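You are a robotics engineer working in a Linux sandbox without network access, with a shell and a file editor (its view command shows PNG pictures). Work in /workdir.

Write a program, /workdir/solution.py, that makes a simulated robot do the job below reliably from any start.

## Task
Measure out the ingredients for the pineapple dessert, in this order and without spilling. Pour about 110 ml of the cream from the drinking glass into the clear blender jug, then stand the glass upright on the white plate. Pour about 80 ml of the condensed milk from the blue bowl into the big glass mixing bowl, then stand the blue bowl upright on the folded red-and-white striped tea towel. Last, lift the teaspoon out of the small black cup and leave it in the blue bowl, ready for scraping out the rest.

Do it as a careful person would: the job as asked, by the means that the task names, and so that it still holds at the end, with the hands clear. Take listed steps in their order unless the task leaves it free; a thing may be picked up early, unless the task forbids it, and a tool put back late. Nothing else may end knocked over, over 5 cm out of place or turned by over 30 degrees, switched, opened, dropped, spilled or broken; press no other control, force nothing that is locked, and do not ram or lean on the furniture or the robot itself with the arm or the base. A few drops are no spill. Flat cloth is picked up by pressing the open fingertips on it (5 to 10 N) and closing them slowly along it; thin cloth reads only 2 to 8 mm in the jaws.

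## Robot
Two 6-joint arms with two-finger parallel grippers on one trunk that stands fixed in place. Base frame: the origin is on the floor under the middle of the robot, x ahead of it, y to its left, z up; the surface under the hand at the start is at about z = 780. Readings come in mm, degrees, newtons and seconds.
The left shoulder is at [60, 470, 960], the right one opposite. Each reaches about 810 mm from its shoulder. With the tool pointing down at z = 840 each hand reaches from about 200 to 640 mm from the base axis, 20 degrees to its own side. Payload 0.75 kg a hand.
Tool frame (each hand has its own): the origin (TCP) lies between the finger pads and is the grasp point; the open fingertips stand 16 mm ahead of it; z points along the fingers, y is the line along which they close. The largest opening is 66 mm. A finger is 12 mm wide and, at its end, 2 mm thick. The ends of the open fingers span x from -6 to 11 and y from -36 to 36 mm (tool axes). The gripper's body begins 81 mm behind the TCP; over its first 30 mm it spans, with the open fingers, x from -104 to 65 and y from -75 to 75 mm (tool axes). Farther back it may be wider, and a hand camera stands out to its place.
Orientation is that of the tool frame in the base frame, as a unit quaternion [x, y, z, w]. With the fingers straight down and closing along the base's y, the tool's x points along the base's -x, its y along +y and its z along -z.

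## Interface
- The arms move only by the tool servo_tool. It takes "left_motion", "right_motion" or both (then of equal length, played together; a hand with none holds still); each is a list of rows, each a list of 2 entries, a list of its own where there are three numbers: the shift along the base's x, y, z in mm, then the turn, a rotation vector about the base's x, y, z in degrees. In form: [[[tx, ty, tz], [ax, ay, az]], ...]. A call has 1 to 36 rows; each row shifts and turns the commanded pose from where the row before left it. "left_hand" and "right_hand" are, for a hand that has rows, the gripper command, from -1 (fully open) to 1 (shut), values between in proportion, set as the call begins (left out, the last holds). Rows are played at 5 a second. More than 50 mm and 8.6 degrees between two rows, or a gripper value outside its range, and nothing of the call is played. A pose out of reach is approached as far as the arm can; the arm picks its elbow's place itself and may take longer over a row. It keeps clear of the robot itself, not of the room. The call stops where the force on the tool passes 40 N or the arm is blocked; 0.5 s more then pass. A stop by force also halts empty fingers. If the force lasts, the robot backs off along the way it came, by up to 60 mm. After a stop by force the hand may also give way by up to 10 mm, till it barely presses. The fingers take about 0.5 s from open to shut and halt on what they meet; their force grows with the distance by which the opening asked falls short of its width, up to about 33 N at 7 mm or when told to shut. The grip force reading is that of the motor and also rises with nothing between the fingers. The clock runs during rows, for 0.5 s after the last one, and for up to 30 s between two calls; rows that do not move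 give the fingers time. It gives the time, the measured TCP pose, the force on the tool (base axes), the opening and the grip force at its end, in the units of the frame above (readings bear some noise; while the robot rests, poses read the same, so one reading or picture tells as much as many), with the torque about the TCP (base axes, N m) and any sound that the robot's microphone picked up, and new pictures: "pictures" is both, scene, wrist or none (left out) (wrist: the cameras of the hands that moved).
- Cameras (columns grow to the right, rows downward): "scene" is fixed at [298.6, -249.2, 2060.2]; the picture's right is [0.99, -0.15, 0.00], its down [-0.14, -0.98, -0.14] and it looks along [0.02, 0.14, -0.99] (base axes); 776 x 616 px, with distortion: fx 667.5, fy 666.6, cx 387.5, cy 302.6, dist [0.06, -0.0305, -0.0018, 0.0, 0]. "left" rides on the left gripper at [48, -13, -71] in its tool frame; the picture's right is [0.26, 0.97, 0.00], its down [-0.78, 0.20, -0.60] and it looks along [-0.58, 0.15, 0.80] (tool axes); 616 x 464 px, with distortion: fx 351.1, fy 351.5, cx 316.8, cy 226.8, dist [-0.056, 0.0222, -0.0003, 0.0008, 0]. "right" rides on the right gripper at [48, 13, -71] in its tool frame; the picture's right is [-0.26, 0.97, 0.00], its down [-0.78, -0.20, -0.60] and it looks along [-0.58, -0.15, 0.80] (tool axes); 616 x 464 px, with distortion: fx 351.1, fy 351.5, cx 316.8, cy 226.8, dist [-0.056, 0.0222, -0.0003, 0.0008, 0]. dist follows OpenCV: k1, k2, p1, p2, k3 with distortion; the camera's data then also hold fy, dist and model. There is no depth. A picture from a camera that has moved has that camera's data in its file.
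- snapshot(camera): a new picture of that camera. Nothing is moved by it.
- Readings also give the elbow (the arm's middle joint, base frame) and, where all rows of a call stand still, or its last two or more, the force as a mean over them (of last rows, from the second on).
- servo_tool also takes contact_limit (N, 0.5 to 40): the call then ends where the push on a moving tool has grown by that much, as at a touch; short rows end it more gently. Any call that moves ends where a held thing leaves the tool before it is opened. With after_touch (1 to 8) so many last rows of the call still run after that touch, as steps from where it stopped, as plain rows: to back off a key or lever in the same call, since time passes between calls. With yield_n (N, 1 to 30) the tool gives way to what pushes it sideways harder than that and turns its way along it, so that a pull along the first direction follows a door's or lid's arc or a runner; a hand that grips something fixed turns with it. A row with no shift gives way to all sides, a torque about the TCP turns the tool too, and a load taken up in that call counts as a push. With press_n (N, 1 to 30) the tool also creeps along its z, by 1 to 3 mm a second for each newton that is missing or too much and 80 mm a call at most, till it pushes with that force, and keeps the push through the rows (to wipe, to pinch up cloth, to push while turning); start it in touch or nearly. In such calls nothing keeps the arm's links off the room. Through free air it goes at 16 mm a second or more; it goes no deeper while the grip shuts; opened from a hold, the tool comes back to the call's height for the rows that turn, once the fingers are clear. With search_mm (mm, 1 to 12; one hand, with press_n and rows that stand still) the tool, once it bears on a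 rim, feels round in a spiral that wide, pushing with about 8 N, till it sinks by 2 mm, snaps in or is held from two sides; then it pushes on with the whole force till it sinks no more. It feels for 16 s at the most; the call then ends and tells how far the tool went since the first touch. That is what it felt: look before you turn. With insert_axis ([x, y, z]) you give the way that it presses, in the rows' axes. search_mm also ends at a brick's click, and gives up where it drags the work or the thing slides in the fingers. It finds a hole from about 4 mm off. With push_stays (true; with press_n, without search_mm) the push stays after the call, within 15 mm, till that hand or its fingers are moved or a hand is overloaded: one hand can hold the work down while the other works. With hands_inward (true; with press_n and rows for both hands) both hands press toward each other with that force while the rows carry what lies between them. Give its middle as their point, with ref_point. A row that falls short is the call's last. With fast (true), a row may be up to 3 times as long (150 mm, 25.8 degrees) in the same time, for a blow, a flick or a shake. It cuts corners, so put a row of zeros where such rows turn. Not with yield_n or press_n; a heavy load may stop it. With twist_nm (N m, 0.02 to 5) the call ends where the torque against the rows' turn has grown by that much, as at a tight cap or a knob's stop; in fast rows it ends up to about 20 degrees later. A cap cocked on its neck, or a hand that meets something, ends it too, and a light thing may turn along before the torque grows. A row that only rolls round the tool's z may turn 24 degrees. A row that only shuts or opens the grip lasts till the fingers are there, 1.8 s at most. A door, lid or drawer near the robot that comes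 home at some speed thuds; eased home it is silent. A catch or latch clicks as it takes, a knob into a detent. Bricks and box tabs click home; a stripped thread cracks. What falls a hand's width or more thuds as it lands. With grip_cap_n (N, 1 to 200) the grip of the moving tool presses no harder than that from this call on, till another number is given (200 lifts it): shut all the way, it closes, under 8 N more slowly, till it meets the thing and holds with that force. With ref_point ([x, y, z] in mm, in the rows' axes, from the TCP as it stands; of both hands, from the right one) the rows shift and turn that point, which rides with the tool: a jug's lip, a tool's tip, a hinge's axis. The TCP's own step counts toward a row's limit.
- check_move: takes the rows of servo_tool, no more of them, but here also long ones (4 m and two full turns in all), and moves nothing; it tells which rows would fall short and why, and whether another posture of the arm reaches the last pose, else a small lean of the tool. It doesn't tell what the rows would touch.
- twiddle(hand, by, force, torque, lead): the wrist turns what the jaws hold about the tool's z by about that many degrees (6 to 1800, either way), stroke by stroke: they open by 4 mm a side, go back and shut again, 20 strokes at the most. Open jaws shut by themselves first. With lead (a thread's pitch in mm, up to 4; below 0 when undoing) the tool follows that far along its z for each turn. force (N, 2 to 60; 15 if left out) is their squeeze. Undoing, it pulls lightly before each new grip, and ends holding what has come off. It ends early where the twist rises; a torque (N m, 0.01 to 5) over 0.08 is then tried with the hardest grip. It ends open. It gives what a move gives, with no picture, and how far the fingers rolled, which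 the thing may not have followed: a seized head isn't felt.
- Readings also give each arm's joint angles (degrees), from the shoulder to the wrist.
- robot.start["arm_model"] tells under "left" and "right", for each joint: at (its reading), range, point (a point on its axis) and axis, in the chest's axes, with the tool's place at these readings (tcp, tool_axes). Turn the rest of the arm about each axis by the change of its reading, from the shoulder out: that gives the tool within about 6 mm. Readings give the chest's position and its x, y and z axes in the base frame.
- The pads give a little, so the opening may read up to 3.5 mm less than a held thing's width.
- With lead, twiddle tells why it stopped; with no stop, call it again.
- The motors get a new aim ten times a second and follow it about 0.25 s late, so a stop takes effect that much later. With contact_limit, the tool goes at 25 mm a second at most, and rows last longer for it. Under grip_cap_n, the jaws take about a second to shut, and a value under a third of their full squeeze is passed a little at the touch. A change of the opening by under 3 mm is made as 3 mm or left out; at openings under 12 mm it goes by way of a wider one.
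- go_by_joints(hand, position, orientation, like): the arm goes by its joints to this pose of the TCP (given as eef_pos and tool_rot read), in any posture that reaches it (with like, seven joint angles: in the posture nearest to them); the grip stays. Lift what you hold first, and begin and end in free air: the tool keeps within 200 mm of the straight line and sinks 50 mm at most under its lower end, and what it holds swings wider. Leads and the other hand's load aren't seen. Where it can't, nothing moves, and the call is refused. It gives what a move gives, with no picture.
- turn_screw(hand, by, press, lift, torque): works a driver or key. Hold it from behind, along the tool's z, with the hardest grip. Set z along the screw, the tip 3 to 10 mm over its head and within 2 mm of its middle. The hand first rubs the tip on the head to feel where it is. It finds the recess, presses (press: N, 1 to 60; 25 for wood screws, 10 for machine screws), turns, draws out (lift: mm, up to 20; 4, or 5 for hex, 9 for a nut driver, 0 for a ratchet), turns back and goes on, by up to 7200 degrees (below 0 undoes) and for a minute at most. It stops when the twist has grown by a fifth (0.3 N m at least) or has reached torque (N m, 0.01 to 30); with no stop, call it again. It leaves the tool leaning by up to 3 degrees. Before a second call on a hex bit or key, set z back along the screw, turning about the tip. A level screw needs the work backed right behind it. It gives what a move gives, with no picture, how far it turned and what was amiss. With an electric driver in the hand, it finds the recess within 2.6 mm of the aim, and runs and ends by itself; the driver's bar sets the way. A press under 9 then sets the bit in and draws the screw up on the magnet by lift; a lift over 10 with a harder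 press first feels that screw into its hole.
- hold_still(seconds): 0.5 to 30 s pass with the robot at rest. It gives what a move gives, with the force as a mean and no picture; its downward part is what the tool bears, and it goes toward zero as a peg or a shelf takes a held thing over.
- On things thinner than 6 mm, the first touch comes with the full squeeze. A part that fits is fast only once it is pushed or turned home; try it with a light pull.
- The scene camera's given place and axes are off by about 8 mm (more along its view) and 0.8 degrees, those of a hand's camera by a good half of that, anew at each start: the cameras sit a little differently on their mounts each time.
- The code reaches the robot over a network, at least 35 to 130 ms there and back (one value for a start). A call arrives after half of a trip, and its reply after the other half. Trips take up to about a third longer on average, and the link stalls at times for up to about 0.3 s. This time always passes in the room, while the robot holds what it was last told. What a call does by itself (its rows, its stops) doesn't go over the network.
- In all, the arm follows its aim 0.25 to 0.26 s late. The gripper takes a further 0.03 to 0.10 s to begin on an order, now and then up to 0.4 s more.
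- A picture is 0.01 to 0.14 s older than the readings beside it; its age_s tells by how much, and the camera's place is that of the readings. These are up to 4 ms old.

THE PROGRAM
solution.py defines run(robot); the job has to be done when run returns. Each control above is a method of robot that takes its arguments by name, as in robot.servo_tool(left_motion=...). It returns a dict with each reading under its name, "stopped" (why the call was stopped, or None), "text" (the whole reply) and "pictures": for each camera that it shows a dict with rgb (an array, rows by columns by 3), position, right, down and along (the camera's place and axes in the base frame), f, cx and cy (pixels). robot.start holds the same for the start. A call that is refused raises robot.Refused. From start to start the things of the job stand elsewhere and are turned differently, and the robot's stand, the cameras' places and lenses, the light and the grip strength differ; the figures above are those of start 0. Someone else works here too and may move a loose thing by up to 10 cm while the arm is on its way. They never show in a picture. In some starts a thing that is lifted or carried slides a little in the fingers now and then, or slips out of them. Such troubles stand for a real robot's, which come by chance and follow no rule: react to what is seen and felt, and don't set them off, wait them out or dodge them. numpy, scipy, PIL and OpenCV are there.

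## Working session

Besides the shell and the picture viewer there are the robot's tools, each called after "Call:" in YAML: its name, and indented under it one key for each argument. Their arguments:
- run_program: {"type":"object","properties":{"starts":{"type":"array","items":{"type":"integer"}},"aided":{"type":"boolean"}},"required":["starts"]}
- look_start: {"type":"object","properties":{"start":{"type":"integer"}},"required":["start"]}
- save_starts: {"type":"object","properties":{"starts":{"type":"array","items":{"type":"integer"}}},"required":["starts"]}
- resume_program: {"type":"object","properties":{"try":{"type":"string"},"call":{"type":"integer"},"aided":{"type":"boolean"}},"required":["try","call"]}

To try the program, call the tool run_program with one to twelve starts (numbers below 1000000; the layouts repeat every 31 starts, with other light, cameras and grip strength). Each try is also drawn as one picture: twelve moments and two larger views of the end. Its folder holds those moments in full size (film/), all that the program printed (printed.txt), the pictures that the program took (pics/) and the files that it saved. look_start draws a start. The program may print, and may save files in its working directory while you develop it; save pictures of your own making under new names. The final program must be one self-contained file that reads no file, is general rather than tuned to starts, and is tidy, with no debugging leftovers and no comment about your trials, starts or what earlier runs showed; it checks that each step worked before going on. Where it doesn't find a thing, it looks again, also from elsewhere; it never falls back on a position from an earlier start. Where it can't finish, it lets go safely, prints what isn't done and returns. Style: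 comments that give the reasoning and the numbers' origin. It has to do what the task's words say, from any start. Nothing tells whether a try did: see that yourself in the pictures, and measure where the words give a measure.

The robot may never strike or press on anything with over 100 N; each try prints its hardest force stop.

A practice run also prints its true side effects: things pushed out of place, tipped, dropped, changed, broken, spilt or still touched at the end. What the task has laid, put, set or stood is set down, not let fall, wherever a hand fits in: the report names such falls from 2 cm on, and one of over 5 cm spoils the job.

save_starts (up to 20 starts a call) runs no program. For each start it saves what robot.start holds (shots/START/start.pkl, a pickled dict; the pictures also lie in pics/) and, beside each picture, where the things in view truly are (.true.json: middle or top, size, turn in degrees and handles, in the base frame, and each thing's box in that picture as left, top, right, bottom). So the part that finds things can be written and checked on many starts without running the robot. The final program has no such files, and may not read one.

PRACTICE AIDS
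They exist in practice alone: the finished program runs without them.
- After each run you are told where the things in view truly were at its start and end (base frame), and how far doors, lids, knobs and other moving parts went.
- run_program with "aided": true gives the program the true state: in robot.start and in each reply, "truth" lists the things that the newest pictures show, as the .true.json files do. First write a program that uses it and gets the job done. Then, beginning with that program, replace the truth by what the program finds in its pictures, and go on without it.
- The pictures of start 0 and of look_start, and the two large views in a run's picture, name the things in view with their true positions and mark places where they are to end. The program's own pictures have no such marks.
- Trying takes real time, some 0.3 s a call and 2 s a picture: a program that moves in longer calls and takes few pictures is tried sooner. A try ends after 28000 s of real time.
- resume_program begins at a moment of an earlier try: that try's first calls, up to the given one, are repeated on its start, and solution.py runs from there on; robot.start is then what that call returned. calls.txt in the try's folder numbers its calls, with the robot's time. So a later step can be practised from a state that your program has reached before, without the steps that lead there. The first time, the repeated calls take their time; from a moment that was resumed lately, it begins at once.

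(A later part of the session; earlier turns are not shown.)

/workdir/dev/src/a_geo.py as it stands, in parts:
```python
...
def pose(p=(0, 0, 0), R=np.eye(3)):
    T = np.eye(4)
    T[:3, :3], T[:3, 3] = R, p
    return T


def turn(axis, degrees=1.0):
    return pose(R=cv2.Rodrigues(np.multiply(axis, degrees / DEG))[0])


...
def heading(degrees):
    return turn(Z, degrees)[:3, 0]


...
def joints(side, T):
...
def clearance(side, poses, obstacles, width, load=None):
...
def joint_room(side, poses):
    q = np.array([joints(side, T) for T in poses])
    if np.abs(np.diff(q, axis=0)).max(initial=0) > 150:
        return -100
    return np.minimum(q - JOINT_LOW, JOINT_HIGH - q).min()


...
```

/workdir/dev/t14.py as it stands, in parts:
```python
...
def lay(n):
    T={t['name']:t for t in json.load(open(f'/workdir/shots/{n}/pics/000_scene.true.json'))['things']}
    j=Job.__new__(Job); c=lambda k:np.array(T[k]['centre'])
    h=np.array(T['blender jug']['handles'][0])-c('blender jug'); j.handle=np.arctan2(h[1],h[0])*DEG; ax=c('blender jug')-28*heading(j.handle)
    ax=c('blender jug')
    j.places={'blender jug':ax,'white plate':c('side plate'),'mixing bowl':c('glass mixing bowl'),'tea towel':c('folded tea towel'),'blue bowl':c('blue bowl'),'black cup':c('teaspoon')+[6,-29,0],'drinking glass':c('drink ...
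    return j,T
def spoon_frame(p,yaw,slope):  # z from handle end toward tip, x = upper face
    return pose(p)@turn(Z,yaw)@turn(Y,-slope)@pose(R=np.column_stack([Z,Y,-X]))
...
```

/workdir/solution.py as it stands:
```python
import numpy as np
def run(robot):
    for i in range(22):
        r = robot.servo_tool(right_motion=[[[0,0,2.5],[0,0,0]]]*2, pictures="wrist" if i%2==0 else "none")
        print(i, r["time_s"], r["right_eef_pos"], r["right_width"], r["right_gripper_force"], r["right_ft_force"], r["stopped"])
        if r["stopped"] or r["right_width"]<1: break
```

```bash
cd /workdir/dev; cat > t15.py <<'E'
from t14 import *
for n in (0,4,[n for n in range(31) if lay(n)[0].places['black cup'][0]>640][0]):
    j,T=lay(n); cup=j.places['black cup']; E=np.array(T['teaspoon']['centre'])+55*(heading(105)+Z)/2**.5
    ob=dict(mix=[(*j.places['mixing bowl'][:2],115,830,881)],cup=[(*cup[:2],35,780,836)],pan=[(cup[0]+142,cup[1]+85,108,780,900)])
    print(n,cup,j.places['mixing bowl'])
    for flip,pitch,roll in((0,0,0),(0,10,0),(0,20,0),(0,30,0),(0,20,20),(0,30,20),(0,40,20),(0,40,30),(180,20,0),(180,20,20),(180,30,20)):
        P=spoon_frame(E,105,45)@turn(Z,roll)@turn(Y,-pitch)@turn(Z,flip); Ps=[P,P@pose(-60*Z),pose((-10,10,40))@P,pose((-30,20,90))@P]
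        print(flip,pitch,roll,{k:round(clearance('left',Ps,o,26)) for k,o in ob.items()},[round(joint_room('left',[p])) for p in Ps],P[:3,2],joints('left',P))
E
python3 t15.py
```

```text
0 [598.  45. 834.] [460. 260. 830.]
0 0 0 {'mix': -20, 'cup': 34, 'pan': 6} [25, 33, 30, 37] [ 0.2 -0.7 -0.7] [ -24.6   45.5   66.7  -48.4   46.8 -101.9]
0 10 0 {'mix': 3, 'cup': 34, 'pan': 5} [22, 31, 28, 36] [ 0.1 -0.6 -0.8] [ -26.7   47.7   58.   -32.    54.  -117.2]
0 20 0 {'mix': 25, 'cup': 34, 'pan': 4} [18, 25, 23, 31] [ 0.1 -0.4 -0.9] [ -29.    52.5   45.4  -19.5   65.5 -128.4]
0 30 0 {'mix': 40, 'cup': 35, 'pan': 4} [0, -8, 8, 16] [ 0.1 -0.3 -1. ] [ -31.2   64.3   20.   -10.4   84.8 -136.3]
0 20 20 {'mix': 22, 'cup': 35, 'pan': 12} [23, 31, 28, 36] [ 0.2 -0.4 -0.9] [ -30.4   47.2   56.   -16.    54.1 -111.3]
0 30 20 {'mix': 28, 'cup': 35, 'pan': 14} [19, 27, 25, 32] [ 0.2 -0.2 -0.9] [ -33.4   51.1   46.5   -3.7   63.5 -121.3]
0 40 20 {'mix': 34, 'cup': 37, 'pan': 15} [11, 11, 16, 21] [ 0.2 -0.1 -1. ] [ -36.3   58.7   30.9    5.9   77.3 -127.1]
0 40 30 {'mix': 28, 'cup': 37, 'pan': 21} [18, 26, 24, 31] [ 0.3 -0.1 -0.9] [ -37.5   51.6   46.    10.5   64.3 -123.1]
180 20 0 {'mix': 30, 'cup': 34, 'pan': 4} [18, 25, 23, 31] [ 0.1 -0.4 -0.9] [-29.   52.5  45.4 -19.5  65.5  51.6]
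180 20 20 {'mix': 22, 'cup': 35, 'pan': 12} [23, 31, 28, 36] [ 0.2 -0.4 -0.9] [-30.4  47.2  56.  -16.   54.1  68.7]
180 30 20 {'mix': 28, 'cup': 35, 'pan': 14} [19, 27, 25, 32] [ 0.2 -0.2 -0.9] [-33.4  51.1  46.5  -3.7  63.5  58.7]
4 [598.  95. 834.] [460. 310. 830.]
0 0 0 {'mix': -20, 'cup': 34, 'pan': 6} [28, 36, 34, 39] [ 0.2 -0.7 -0.7] [-19.5  41.7  73.9 -51.4  48.2 -94.3]
0 10 0 {'mix': 3, 'cup': 34, 'pan': 5} [27, 35, 33, 40] [ 0.1 -0.6 -0.8] [ -21.9   42.9   66.9  -35.1   53.  -109.6]
0 20 0 {'mix': 25, 'cup': 34, 'pan': 4} [24, 31, 29, 37] [ 0.1 -0.4 -0.9] [ -24.4   46.    57.6  -21.8   61.7 -121.4]
0 30 0 {'mix': 40, 'cup': 35, 'pan': 4} [18, 22, 24, 31] [ 0.1 -0.3 -1. ] [ -26.9   51.6   44.8  -11.6   73.8 -129.7]
0 20 20 {'mix': 22, 'cup': 35, 'pan': 12} [28, 36, 34, 41] [ 0.2 -0.4 -0.9] [ -25.8   41.6   66.4  -19.2   50.8 -104. ]
0 30 20 {'mix': 28, 'cup': 35, 'pan': 14} [26, 33, 31, 38] [ 0.2 -0.2 -0.9] [ -29.    44.    60.    -5.6   57.6 -115.7]
0 40 20 {'mix': 34, 'cup': 37, 'pan': 15} [22, 28, 27, 34] [ 0.2 -0.1 -1. ] [ -32.2   48.1   51.3    5.2   67.1 -123.8]
0 40 30 {'mix': 28, 'cup': 37, 'pan': 21} [26, 34, 32, 39] [ 0.3 -0.1 -0.9] [ -33.3   43.6   61.     9.7   56.6 -119.9]
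180 20 0 {'mix': 30, 'cup': 34, 'pan': 4} [24, 31, 29, 37] [ 0.1 -0.4 -0.9] [-24.4  46.   57.6 -21.8  61.7  58.6]
180 20 20 {'mix': 22, 'cup': 35, 'pan': 12} [28, 36, 34, 41] [ 0.2 -0.4 -0.9] [-25.8  41.6  66.4 -19.2  50.8  76. ]
180 30 20 {'mix': 28, 'cup': 35, 'pan': 14} [26, 33, 31, 38] [ 0.2 -0.2 -0.9] [-29.   44.   60.   -5.6  57.6  64.3]
16 [648.  95. 834.] [510. 310. 830.]
0 0 0 {'mix': -20, 'cup': 34, 'pan': 6} [18, 26, 24, 32] [ 0.2 -0.7 -0.7] [ -17.8   52.2   53.7  -45.9   55.8 -102.2]
0 10 0 {'mix': 3, 'cup': 34, 'pan': 5} [15, 23, 21, 29] [ 0.1 -0.6 -0.8] [ -20.    55.2   43.5  -31.7   63.3 -115.1]
0 20 0 {'mix': 25, 'cup': 34, 'pan': 4} [4, 9, 11, 18] [ 0.1 -0.4 -0.9] [ -22.4   63.6   23.7  -20.1   77.7 -125.7]
0 30 0 {'mix': 40, 'cup': 35, 'pan': 4} [-8, -8, -8, -8] [ 0.1 -0.3 -1. ] [ -24.8   68.6   12.   -11.5   89.7 -130.8]
0 20 20 {'mix': 22, 'cup': 35, 'pan': 12} [16, 25, 22, 30] [ 0.2 -0.4 -0.9] [ -23.6   53.7   43.6  -17.8   61.7 -105.7]
0 30 20 {'mix': 28, 'cup': 35, 'pan': 14} [12, 18, 17, 23] [ 0.2 -0.2 -0.9] [ -26.6   58.3   32.6   -5.8   70.8 -114.6]
0 40 20 {'mix': 34, 'cup': 37, 'pan': 15} [-8, -8, -8, 8] [ 0.2 -0.1 -1. ] [ -29.6   68.3   12.     4.2   86.  -119.6]
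0 40 30 {'mix': 28, 'cup': 37, 'pan': 21} [13, 22, 20, 25] [ 0.3 -0.1 -0.9] [ -30.6   56.6   36.2    7.8   67.9 -114.9]
180 20 0 {'mix': 30, 'cup': 34, 'pan': 4} [4, 9, 11, 18] [ 0.1 -0.4 -0.9] [-22.4  63.6  23.7 -20.1  77.7  54.3]
180 20 20 {'mix': 22, 'cup': 35, 'pan': 12} [16, 25, 22, 30] [ 0.2 -0.4 -0.9] [-23.6  53.7  43.6 -17.8  61.7  74.3]
180 30 20 {'mix': 28, 'cup': 35, 'pan': 14} [12, 18, 17, 23] [ 0.2 -0.2 -0.9] [-26.6  58.3  32.6  -5.8  70.8  65.4]
```

```bash
cd /workdir; ls; ls dev dev/src; cat dev/build.sh; wc -l dev/src/*; cat dev/src/a_geo.py
```

```text
dev
pics
runs
shots
solution.py
start0
dev:
base0.py
base1.py
bowl1.py
build.sh
c1.jpg
c2.jpg
c3.jpg
cal.py
cams.py
crop.jpg
crop.py
eye.py
feas.py
feas2.py
feas3.py
feas4.py
feas5.py
feas6.py
fing.py
geo.py
kin.py
m0.jpg
m12.jpg
m24.jpg
mont.py
prof.py
pv.py
s.jpg
s2.jpg
s3.jpg
sc1.pkl
sc1.py
sc2.py
sheet.py
simview.py
src
t1.py
t10.py
t11.py
t12.py
t13.py
t14.py
t15.py
t2.py
t3.py
t4.py
t5.py
t6.py
t7.py
t8.py
t9.py
tr.py
tr.sh
util.py
v.py
vis0.py
x_cal.py
zoom.py

dev/src:
a_geo.py
b_eye.py
c_vessel.py
d_job.py
z_dbg.py
#!/bin/bash
cd /workdir/dev; cat src/[a-y]_*.py $@ src/z_dbg.py > ../solution.py; python3 -c "import ast;ast.parse(open('../solution.py').read())"
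  152 dev/src/a_geo.py
  173 dev/src/b_eye.py
  159 dev/src/c_vessel.py
  374 dev/src/d_job.py
   33 dev/src/z_dbg.py
  891 total
import copy
from dataclasses import dataclass

import cv2
import numpy as np
from numpy.linalg import inv, norm
from scipy import ndimage
from scipy.spatial.transform import Rotation

X, Y, Z = np.eye(3)
DEG = 180 / np.pi
TABLE = 780.0


class Trouble(Exception):
    """A step did not work out."""


class Dropped(Trouble):
    """What the hand held has left the fingers."""


def pose(p=(0, 0, 0), R=np.eye(3)):
    T = np.eye(4)
    T[:3, :3], T[:3, 3] = R, p
    return T


def turn(axis, degrees=1.0):
    return pose(R=cv2.Rodrigues(np.multiply(axis, degrees / DEG))[0])


def rotvec(T):
    return Rotation.from_matrix(T[:3, :3]).as_rotvec(degrees=True)


def apply(T, points):
    return np.asarray(points, float) @ T[:3, :3].T + T[:3, 3]


def unit(v):
    return v / max(norm(v), 1e-9)


def angle(a, b):
    return np.arctan2(norm(np.cross(a, b)), np.dot(a, b)) * DEG


def turn_onto(a, b):
    return turn(unit(np.cross(a, b)), angle(a, b))


def heading(degrees):
    return turn(Z, degrees)[:3, 0]


def step_between(A, B):
    """Shift and turn from pose A to pose B, in the base's axes."""
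    return B[:3, 3] - A[:3, 3], rotvec(B @ inv(A))


def stepped(T, shift, rotation):
    return pose(T[:3, 3] + shift, (turn(rotation) @ T)[:3, :3])


def eased(n):
    """n fractions up to 1 that start and end slowly."""
    return (1 - np.cos(np.arange(1, n + 1) * np.pi / n)) / 2


def line(A, B, pace):
    """Poses from A to B; at most pace mm and pace / 5 degrees from one to the next."""
    shift, rotation = step_between(A, B)
    n = int(np.pi / 2 * max(norm(shift), 5 * norm(rotation)) / pace) + 1
    return [stepped(A, shift * s, rotation * s) for s in eased(n)]


def solve(misfit, x, outlier, rounds=4):
    """Gauss-Newton steps; errors larger than `outlier` count less and less."""
    for _ in range(rounds):
        errors = misfit(x)
        J = np.column_stack([(misfit(x + d) - errors) / 0.01 for d in 0.01 * np.eye(len(x))])
        weighted = J.T / (1 + (errors / outlier) ** 2)
        x = x - np.linalg.solve(weighted @ J, weighted @ errors)
    return x


UPPER, FORE, WRIST, CRANK = 305.9, 300.0, 200.0, 11.31
JOINT_LOW = np.array([-175, -104, 20, -175, 15, -175])
JOINT_HIGH = np.array([175, 70, 178, 175, 126, 175])
SHOULDERS = {"left": np.array([60, 470, 960]), "right": np.array([60, -470, 960])}


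def joints(side, T):
    w = T[:3, 3] - WRIST * T[:3, 2] - SHOULDERS[side]
    d = np.clip(norm(w), 50, UPPER + FORE - 0.01)
    base, rise = np.arctan2([w[1], w[2]], [w[0], norm(w[:2])]) * DEG
    a, b = (np.arccos((near**2 + d**2 - far**2) / (2 * near * d)) * DEG for near, far in ((UPPER, FORE), (FORE, UPPER)))
    x, y, z = ((turn(Z, base) @ turn(Y, b - rise))[:3, :3].T @ T[:3, :3]).T
    wrist = np.array([np.arctan2(z[1], -z[2]), np.arccos(np.clip(z[0], -1, 1)), np.arctan2(y[0], -x[0])]) * DEG
    return np.r_[base, 90 - rise - a - CRANK, a + b + CRANK, wrist]


def elbow_at(side, q):
    return SHOULDERS[side] + UPPER * (turn(Z, q[0]) @ turn(Y, q[1] + CRANK))[:3, 2]


def tool_at(side, q):
    forearm = turn(Z, q[0]) @ turn(Y, q[1] + q[2] - 90)
    z, y, x = (forearm @ turn(X, q[3]) @ turn(Y, q[4]) @ turn(X, q[5]))[:3, :3].T
    return pose(elbow_at(side, q) + FORE * forearm[:3, 0] + WRIST * z, np.column_stack([-x, y, z]))


def swing(side, A, B):
    """Poses from A to B with all joints turning evenly."""
    a, b = joints(side, A), joints(side, B)
    n = int(max(np.abs(b - a).sum() / 6, norm(B[:3, 3] - A[:3, 3]) / 25)) + 1
    return [tool_at(side, a + (b - a) * (i + 1) / n) for i in range(n)]


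def hand_balls(width):
    fingers = [(0, s * (width / 2 + y), z, r) for s in (1, -1) for y, z, r in ((2, 10, 7), (7, -12, 14), (16, -45, 26))]
    rail = [(0, y, -103, 30) for y in (-52, -25, 0, 25, 52)]
    return np.array(fingers + rail + [(-48, 0, -108, 30), (-82, 0, -108, 30), (48, 0, -88, 22), (0, 0, -150, 40), (0, 0, -200, 42)])


def gap(points, radii, obstacles):
    x, y, radius, foot, top = np.array(obstacles, float).T[..., None]
    beside = np.maximum(np.hypot(points[:, 0] - x, points[:, 1] - y) - radius, 0)
    above = np.maximum(np.maximum(points[:, 2] - top, foot - points[:, 2]), 0)
    return (np.hypot(beside, above) - radii).min()


def clearance(side, poses, obstacles, width, load=None):
    balls = hand_balls(width)
    if load is not None:
        balls = np.vstack([balls, np.column_stack([load, np.zeros(len(load))])])
    forearms = [np.linspace(apply(T, -WRIST * Z), elbow_at(side, joints(side, T)), 4)[1:] for T in poses]
    points = np.vstack([apply(T, balls[:, :3]) for T in poses] + forearms)
    return gap(points, np.r_[np.tile(balls[:, 3], len(poses)), [45] * 3 * len(poses)], obstacles)


def joint_room(side, poses):
    q = np.array([joints(side, T) for T in poses])
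    if np.abs(np.diff(q, axis=0)).max(initial=0) > 150:
        return -100
    return np.minimum(q - JOINT_LOW, JOINT_HIGH - q).min()


def merit(side, poses, obstacles, width, load=None):
    clear, room = clearance(side, poses, obstacles, width, load), joint_room(side, poses)
    return min(clear, 1.5 * room, 40) + 0.1 * min(clear, 45) + 0.1 * min(room, 35)
```

```bash
cd /workdir; cat dev/src/b_eye.py
```

```text
def mount_of(side):
    s = 1 if side == "right" else -1
    axes = [[-0.256 * s, -0.7757, -0.577], [0.9667, -0.2053 * s, -0.1526 * s], [0, -0.5967, 0.8024]]
    return pose((48, 12.7 * s, -71.5), Rotation.from_matrix(axes).as_matrix())


class Camera:
    """A picture with the pose T that it was taken from. Hidden pixels are NaN."""

    def __init__(self, picture):
        self.rgb = picture["rgb"].astype(np.float32)
        axes = np.column_stack([picture[k] for k in ("right", "down", "along")])
        self.T = pose(picture["position"], Rotation.from_matrix(axes).as_matrix())
        self.f = np.array([picture["f"], picture.get("fy", picture["f"])])
        self.centre = np.array([picture["cx"], picture["cy"]])
        self.dist = picture.get("dist", np.zeros(5))

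    def placed(self, T):
        other = copy.copy(self)
        other.T = T
        return other

    def seen_from(self, frame):
        return self.placed(inv(frame) @ self.T)

    def project(self, points):
        c = (points - self.T[:3, 3]) @ self.T[:3, :3]
        x, y = (np.clip(c[..., i] / np.maximum(c[..., 2], 1), -2, 2) for i in (0, 1))
        k1, k2, p1, p2, k3 = self.dist
        r2 = x * x + y * y
        g = 1 + r2 * (k1 + r2 * (k2 + r2 * k3))
        u = x * g + 2 * p1 * x * y + p2 * (r2 + 2 * x * x)
        v = y * g + 2 * p2 * x * y + p1 * (r2 + 2 * y * y)
        return np.stack([u, v], -1) * self.f + self.centre

    def across(self, points, ahead):
        """Pixels of a curve's points and its normals there; ahead: points a little farther along."""
        uv = self.project(points)
        d = self.project(ahead) - uv
        return uv, np.stack([d[..., 1], -d[..., 0]], -1) / (norm(d, axis=-1, keepdims=True) + 1e-9)

    def colours(self, uv):
        return cv2.remap(self.rgb, uv.astype(np.float32), None, cv2.INTER_LINEAR, borderValue=(np.nan,) * 3)

    def hide(self, outlines):
        mask = np.zeros(self.rgb.shape[:2], np.uint8)
        for uv in outlines:
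            cv2.fillConvexPoly(mask, cv2.convexHull(uv.astype(np.int32)), 1)
        self.rgb = np.where(cv2.dilate(mask, np.ones((7, 7)))[..., None], np.float32("nan"), self.rgb)


GREY = (1 / 3, 1 / 3, 1 / 3)


def find_edges(camera, uv, normals, span, mix):
    t = np.arange(-span - 3, span + 3.1, 0.25)
    profile = camera.colours(uv[:, None] + normals[:, None] * t[:, None])
    slope = 4 * ndimage.gaussian_filter1d(profile, 4, axis=1, order=1, truncate=2.5)
    response = norm(slope, axis=2) if mix is None else -slope @ mix
    response = np.nan_to_num(response, nan=-1e3)
    near = np.flatnonzero(np.abs(t) <= span)
    best = near[response[:, near].argmax(1)]
    a, b, c = (response[np.arange(len(uv)), best + k] for k in (-1, 0, 1))
    peak = (b > a) & (b >= c) & (np.minimum(a, c) > -1e3)
    at = t[best] + peak * 0.125 * (a - c) / np.minimum(a - 2 * b + c, -1e-6)
    return uv + normals * at[:, None], peak * b


FINGER = np.array([[14.0, 12.5, -11.6], [8.6, 0.2, 15.8], [-1.4, -0.2, 14.9], [-14.6, 3.4, -21.6]])


def on_fingers(points, width):
    return [((points + [0, width / 2, 0]) * [1, s, 1])[::s] for s in (1, -1)]


def fit_mount(side, camera, width):
    edges = [(a, b, n) for c in on_fingers(FINGER, width) for a, b, n in zip(c, c[1:], (14, 4, 14))]
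    P = np.vstack([np.linspace(a, b, n + 2)[1:-1] for a, b, n in edges])
    ahead = P + np.vstack([np.tile((b - a) / 100, (n, 1)) for a, b, n in edges])
    nominal = mount_of(side)

    def mounted(x):
        return camera.placed(pose(x[:3]) @ nominal @ turn(x[3:]))

    shifts = np.mgrid[-12:13, -12:13, -12:13].reshape(3, -1).T
    uv, normals = camera.placed(nominal).across(P - shifts[:, None], ahead - shifts[:, None])
    outer, inner = (np.log(camera.colours(uv + s * normals).sum(-1) + 30) for s in (-3, 3))
    x = np.r_[shifts[np.nan_to_num(np.clip(outer - inner, -0.6, 0.6)).mean(1).argmax()], 0.0, 0, 0]
    for span in (5, 2):
        uv, normals = mounted(x).across(P, ahead)
        found, strength = find_edges(camera, uv, normals, span, GREY)
        weights = normals * (strength > 2)[:, None] / 0.3
        x = solve(lambda x: np.r_[((mounted(x).project(P) - found) * weights).sum(1), x[:3] / 5, x[3:] / 0.4], x, span)
    return mounted(x).T


AROUND = np.arange(120) * 2 * np.pi / 120


def ring(radius, z=0.0, a=AROUND):
    return np.stack(np.broadcast_arrays(radius * np.cos(a), radius * np.sin(a), z), -1)


def finger_outlines(camera, width):
    wedge = np.vstack([FINGER, 2 * FINGER[0] - FINGER[1], 1.8 * FINGER[3] - 0.8 * FINGER[2]])
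    root = np.vstack([ring(28, y, AROUND[::5])[:, [0, 2, 1]] + [-2, 0, -51] for y in (11, 28)])
    roots = [camera.project(P) for P in on_fingers(root, width)]
    return [camera.project(P) for P in on_fingers(wedge, width)] + [np.vstack([uv, uv + [0, 500]]) for uv in roots]


LIGHT, BLUE, RED = range(3)


def shades(rgb):
    r, g, b = np.moveaxis(np.log(rgb + 8), -1, 0)
    return np.log(rgb.mean(-1) + 8), b - r, r - g


def match(camera, pattern, centre, reach, step, in_view):
    pad = int(max(max(sum(pairs, ())) for _, _, pairs, _ in pattern) / step) + 2
    nx, ny = np.ceil(np.broadcast_to(reach, 2) / step).astype(int)
    grid = centre + step * np.moveaxis(np.mgrid[-nx - pad : nx + pad + 1, -ny - pad : ny + pad + 1, :1], 0, -1)[:, :, 0]
    plans = {z: shades(camera.colours(camera.project(grid + z * Z))) for z in {term[0] for term in pattern}}

    def shifted(plan, dx, dy):
        move = np.array([[1, 0, pad + dy / step], [0, 1, pad + dx / step]])
        return cv2.warpAffine(plan, move, (2 * ny + 1, 2 * nx + 1), flags=cv2.INTER_LINEAR | cv2.WARP_INVERSE_MAP)

    spokes = ring(1, a=AROUND[::3])[:, :2]
    votes = cast = 0
    for z, shade, pairs, full in pattern:
        for spoke in spokes:
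            at = {r: shifted(plans[z][shade], *(r * spoke)) for r in set(sum(pairs, ()))}
            vote = np.clip(np.min([at[more] - at[less] for more, less in pairs], 0) / full, -1, 1)
            votes, cast = votes + np.nan_to_num(vote), cast + np.isfinite(vote)
    score = votes / np.maximum(cast, in_view * len(spokes) * len(pattern))
    best = np.unravel_index(score.argmax(), score.shape)
    blobs = ndimage.label(score >= score[best] - 0.06)[0]
    return grid[pad:-pad, pad:-pad][blobs == blobs[best]].mean(0), score[best]


@dataclass
class Thing:
    name: str
    top: float
    pattern: list
    solids: list


GLASS = Thing("drinking glass", 872, [(0, LIGHT, ((43, 38.3), (33.5, 38.3)), 0.06), (-42, BLUE, ((27, 42),), 0.12), (-42, LIGHT, ((27, 42),), 0.15)], [(40, 780, 872)])
JUG = Thing("blender jug", 1001, [(0, LIGHT, ((80, 73.5),), 0.25), (0, BLUE, ((73.5, 80),), 0.15), (-209, BLUE, ((39, 53),), 0.25)], [(62, 780, 880), (78, 880, 1001)])
PLATE = Thing("white plate", 800, [(0, BLUE, ((94, 105),), 0.3), (0, LIGHT, ((94, 105),), 0.2), (0, BLUE, ((70, 110),), 0.3)], [(100, 780, 800)])
BOWL = Thing("blue bowl", 841, [(0, BLUE, ((62, 72),), 0.8), (0, BLUE, ((62, 35),), 0.8)], [(67, 780, 841)])
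MIXING_BOWL = Thing("mixing bowl", 881, [(0, LIGHT, ((120, 112),), 0.08), (-98, LIGHT, ((38, 50),), 0.06), (-98, LIGHT, ((68, 56),), 0.04)], [(95, 780, 830), (115, 830, 881)])
TOWEL = Thing("tea towel", 798, [(0, RED, ((r, 122),), 0.5) for r in (30, 55, 76)], [(105, 780, 799)])
CUP = Thing("black cup", 836, [(0, LIGHT, ((41, 29),), 0.6), (0, LIGHT, ((41, 15),), 0.6), (0, RED, ((41, 25),), 0.15)], [(35, 780, 836)])
THINGS = [GLASS, JUG, PLATE, BOWL, MIXING_BOWL, TOWEL, CUP]


def jug_handle(camera, axis):
    a = AROUND[:, None]

    def light(radius, z, aside=0):
        return shades(camera.colours(camera.project(axis + ring(np.array(radius), z, a + aside / DEG))))[LIGHT]

    radii = np.arange(100, 121, 2)
    spot = np.minimum(light(radii, -14, -9), light(radii, -14, 9)) - light(radii, -14)
    radii = np.arange(80, 88)
    spout = np.minimum(light(radii + 5, 0, 180), np.minimum(light(radii, 0, 160), light(radii, 0, 200))) - light(radii, 0, 180)
    score = sum(np.nan_to_num(np.clip(cue, 0, 0.6)).max(1) for cue in (spot, spout))
    return AROUND[ndimage.gaussian_filter1d(score, 1, mode="wrap").argmax()] * DEG
```

```bash
cd /workdir; cat dev/src/c_vessel.py; cat dev/src/z_dbg.py
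```

```text
@dataclass
class Vessel:
    thing: Thing
    side: str
    receiver: Thing
    stand: Thing
    stand_z: float
    millilitres: float
    rim: float
    foot: float
    depths: tuple
    radii: tuple
    rim_mix: tuple
    clear: bool
    rim_pattern: list
    pool_mix: tuple
    grip_radius: float
    grip_depth: float
    play: float
    flare: float
    lip: float
    yaws: range
    look_from: float
    hold: float

    @property
    def height(self):
        return self.thing.top - TABLE

    def inside(self, depth):
        return np.interp(depth, self.depths, self.radii)

    def volume(self, level):
        depth = np.linspace(level, self.depths[-1], 100)
        return np.mean(np.pi * self.inside(depth) ** 2) * (depth[-1] - level) / 1000

    def tilt_keeping(self, volume):
        tilts = np.arange(1.0, 90)
        depth = np.linspace(0, self.depths[-1], 200)
        r = self.inside(depth)
        chord = np.clip((r[0] - depth / np.tan(tilts / DEG)[:, None]) / r, -1, 1)
        kept = (r**2 * (np.arccos(chord) - chord * np.sqrt(1 - chord**2))).mean(1) * depth[-1] / 1000
        return np.interp(-volume, -kept, tilts)

    def shore(self, level, slope, a=AROUND):
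        depth = level
        for _ in range(5):
            depth = level - self.inside(depth) * (slope[0] * np.cos(a) + slope[1] * np.sin(a))
        return ring(self.inside(depth), -depth, a)

    def outline(self):
        return np.vstack([ring(r, -self.height * s, AROUND[::8]) for s, r in zip((0, 0.5, 1), np.linspace(self.rim + 1, self.foot, 3))])

    def grip(self, lift=0.0):
        downward = pose(R=np.column_stack([Y, X, -Z]))
        return pose(-self.grip_radius * X) @ turn(Y, -self.flare) @ pose((lift - self.grip_depth) * Z) @ downward @ turn(Y, 35)


CREAM = Vessel(
    GLASS, "right", JUG, PLATE, stand_z=789, millilitres=110, rim=37.3, foot=35, depths=(0, 84), radii=(37.7, 33.3),
    rim_mix=GREY, clear=True, rim_pattern=[(0, LIGHT, ((42, 38.2), (34.4, 38.2)), 0.3)], pool_mix=None,
    grip_radius=37, grip_depth=10, play=3, flare=0, lip=-25, yaws=range(-35, 41, 5), look_from=175, hold=6,
)
MILK = Vessel(
    BOWL, "left", MIXING_BOWL, TOWEL, stand_z=798, millilitres=80, rim=66.5, foot=42, depths=(0, 22.5, 33, 54), radii=(64, 55.6, 50.3, 38),
    rim_mix=(-1, 0, 1), clear=False, rim_pattern=[(0, BLUE, ((64, 69),), 0.6)], pool_mix=(1, 0, -0.3),
    grip_radius=64, grip_depth=13, play=0.25, flare=20, lip=0, yaws=range(-90, 21, 5), look_from=260, hold=10,
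)


@dataclass
class Sighting:
    V: np.ndarray
    level: float
    up: np.ndarray
    rim_share: float
    pool_share: float


def seen_inside(vessel, camera, points):
    flare = (vessel.inside(-points[:, 2] - 2) - vessel.inside(2 - points[:, 2])) / 4
    to_camera = camera.T[:3, 3] - points
    inward = -(to_camera[:, :2] * points[:, :2]).sum(1) / norm(points[:, :2], axis=1)
    return (inward + flare * to_camera[:, 2]) / norm(to_camera, axis=1) > 0.06 + 0.4 * flare


def fit_vessel(vessel, camera, V, up, level, standing, spans, shift=0):
    def placed(x):
        return V @ pose(x[:3]) @ turn([x[3], x[4], 0])

    def slope(x):
        return x[6:] / DEG * (not standing)

    def curves(x, a=AROUND):
        return [ring(vessel.rim, 0.0, a)] + ([vessel.shore(x[5], slope(x), a)] if level else [])

    def off_level(x):
        u = up @ placed(x)[:3, :3]
        return (u[:2] / u[2] + slope(x)) * DEG * bool(standing or level)

    def off_pads(x):
        _, _, lean, aside = placed(x)[1]
        return (aside - vessel.rim * np.sqrt(1 - lean**2) + 2.8) / vessel.play * (not standing)

    x = np.r_[np.zeros(5), level or 0, 0, 0]
    x[6:] = -off_level(x)
    guess = x.copy()
    for span in spans:
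        eye, edges = camera.seen_from(placed(x)), []
        looks = [(vessel.rim_mix, 0, vessel.clear), (vessel.pool_mix, shift, False)]
        for points, ahead, (mix, moved, all_round) in zip(curves(x), curves(x, AROUND + 0.01), looks):
            uv, normals = eye.across(points + moved, ahead + moved)
            found, strength = find_edges(eye, uv, -normals, span, mix)
            good = strength > max(2.0, 0.2 * np.percentile(strength, 90))
            good &= seen_inside(vessel, eye, points - 2 * Z) | all_round
            edges.append((found, normals * good[:, None] / 0.3, good))

        def misfit(x):
            eye = camera.seen_from(placed(x))
            return np.concatenate([((eye.project(P) - found) * w).sum(1) for P, (found, w, _) in zip(curves(x), edges)] + [(x - guess) / 8, off_level(x) / 2, [off_pads(x)]])

        outlier = np.r_[[span] * len(AROUND) * len(edges), [np.inf] * 11]
        x, shift = solve(misfit, solve(misfit, x, 4 * outlier, 2), outlier), 0
    errors = misfit(x)[:-11].reshape(len(edges), -1)
    shares = [(good & (np.abs(e) < 3)).mean() for e, (_, _, good) in zip(errors, edges)] + [0]
    return Sighting(placed(x), x[5], unit(placed(x)[:3, :3] @ np.r_[-slope(x), 1]), *shares[:2])


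def find_shore(vessel, camera, V, up, levels):
    eye = camera.seen_from(V)
    u = up @ V[:3, :3]
    shifts = np.mgrid[-6:7, -6:7, :1].reshape(3, -1).T[:, None]
    best = (-np.inf, levels[0], np.zeros(3))
    for level in np.arange(max(levels[0], 10), min(levels[1], vessel.depths[-1] - 2)):
        points = vessel.shore(level, -u[:2] / u[2], AROUND[::2])
        points = points[seen_inside(vessel, eye, points)]
        if not len(points):
            continue
        core, inner, outer = (eye.colours(eye.project(points * [k, k, 1] + shifts)) for k in (0.8, 0.975, 1.025))
        contrast = norm(inner - outer, axis=2) if vessel.pool_mix is None else (inner - outer) @ vessel.pool_mix
        uneven = np.nan_to_num(norm(inner - core, axis=2)) - 10
        score = np.nan_to_num(np.clip(contrast / 30, -1, 1) - np.clip(uneven / 30, 0, 1)).sum(1)
        best = max(best, (score.max(), level, shifts[score.argmax(), 0]), key=lambda b: b[0])
    return best[1:]


def sight_vessel(vessel, camera, V, up, standing, levels=None):
    eye, centre = camera.seen_from(V), np.zeros(3)
    if standing:
        centre, _ = max((match(eye, vessel.thing.pattern, z * Z, 130, 2, 1) for z in range(-12, 13, 3)), key=lambda m: m[1])
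    centre, _ = max((match(eye, vessel.rim_pattern, centre + z * Z, 14, 1, 1) for z in range(-12, 13, 2)), key=lambda m: m[1])
    fits = [fit_vessel(vessel, camera, guess, up, None, standing, (10, 5, 3)) for guess in (V, V @ pose(centre))]
    seen = max(fits, key=lambda fit: fit.rim_share)
    if levels is None:
        return seen
    level, shift = find_shore(vessel, camera, seen.V, up, levels)
    return fit_vessel(vessel, camera, seen.V, up, level, standing, (8, 5, 3, 2), shift)


# ---------------- development hooks ----------------
import pickle as _pickle, traceback as _tb, sys as _sys
np.set_printoptions(precision=1, suppress=True, linewidth=220)
_LOG = []; _NOTES = []
def _fmt(a):
    if isinstance(a, (float, np.floating)): return '%.2f' % a
    if isinstance(a, Sighting): return 'p %s ax %s lev %.2f up %s share %.2f %.2f' % (a.V[:3, 3], a.V[:3, 2] * DEG, a.level, a.up * DEG, a.rim_share, a.pool_share)
    if isinstance(a, (list, tuple)): return '[' + ' '.join(map(_fmt, a)) + ']'
    return str(a)
def log(*a):
    print('#%d' % len(_LOG), *map(_fmt, a)); _NOTES.append((len(_LOG), a[0], [x.__dict__ if isinstance(x, Sighting) else x for x in a[1:]]))
class _Proxy:
    def __init__(s, robot): s._r = robot; s.start = robot.start; s.Refused = robot.Refused; s._keep('start', {}, robot.start)
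    def _keep(s, name, kw, r):
        f = _sys._getframe(2); where = []
        while f and f.f_code.co_name not in ('run', '<module>'): where.append(f.f_code.co_name); f = f.f_back
        e = {k: v for k, v in r.items() if k != 'pictures'}
        e['pictures'] = {c: dict(p, rgb=cv2.imencode('.png', p['rgb'])[1]) for c, p in (r.get('pictures') or {}).items()}
        _LOG.append(dict(call=name, kw=kw, reply=e, where='<'.join(where)))
        if r.get('stopped'): print('#%d STOPPED' % len(_LOG), r['stopped'])
        for l in r.get('text', '').split('\n'):
            if 'sound' in l or 'reach' in l: print('#%d' % len(_LOG), l[:200])
    def __getattr__(s, name):
        def call(**kw):
            r = getattr(s._r, name)(**kw); s._keep(name, kw, r); return r
        return call
_run = run
def run(robot):
    try: _run(_Proxy(robot))
    except Exception: _tb.print_exc(file=_sys.stdout)
    _pickle.dump((_LOG, _NOTES), open('log.pkl', 'wb'))
```

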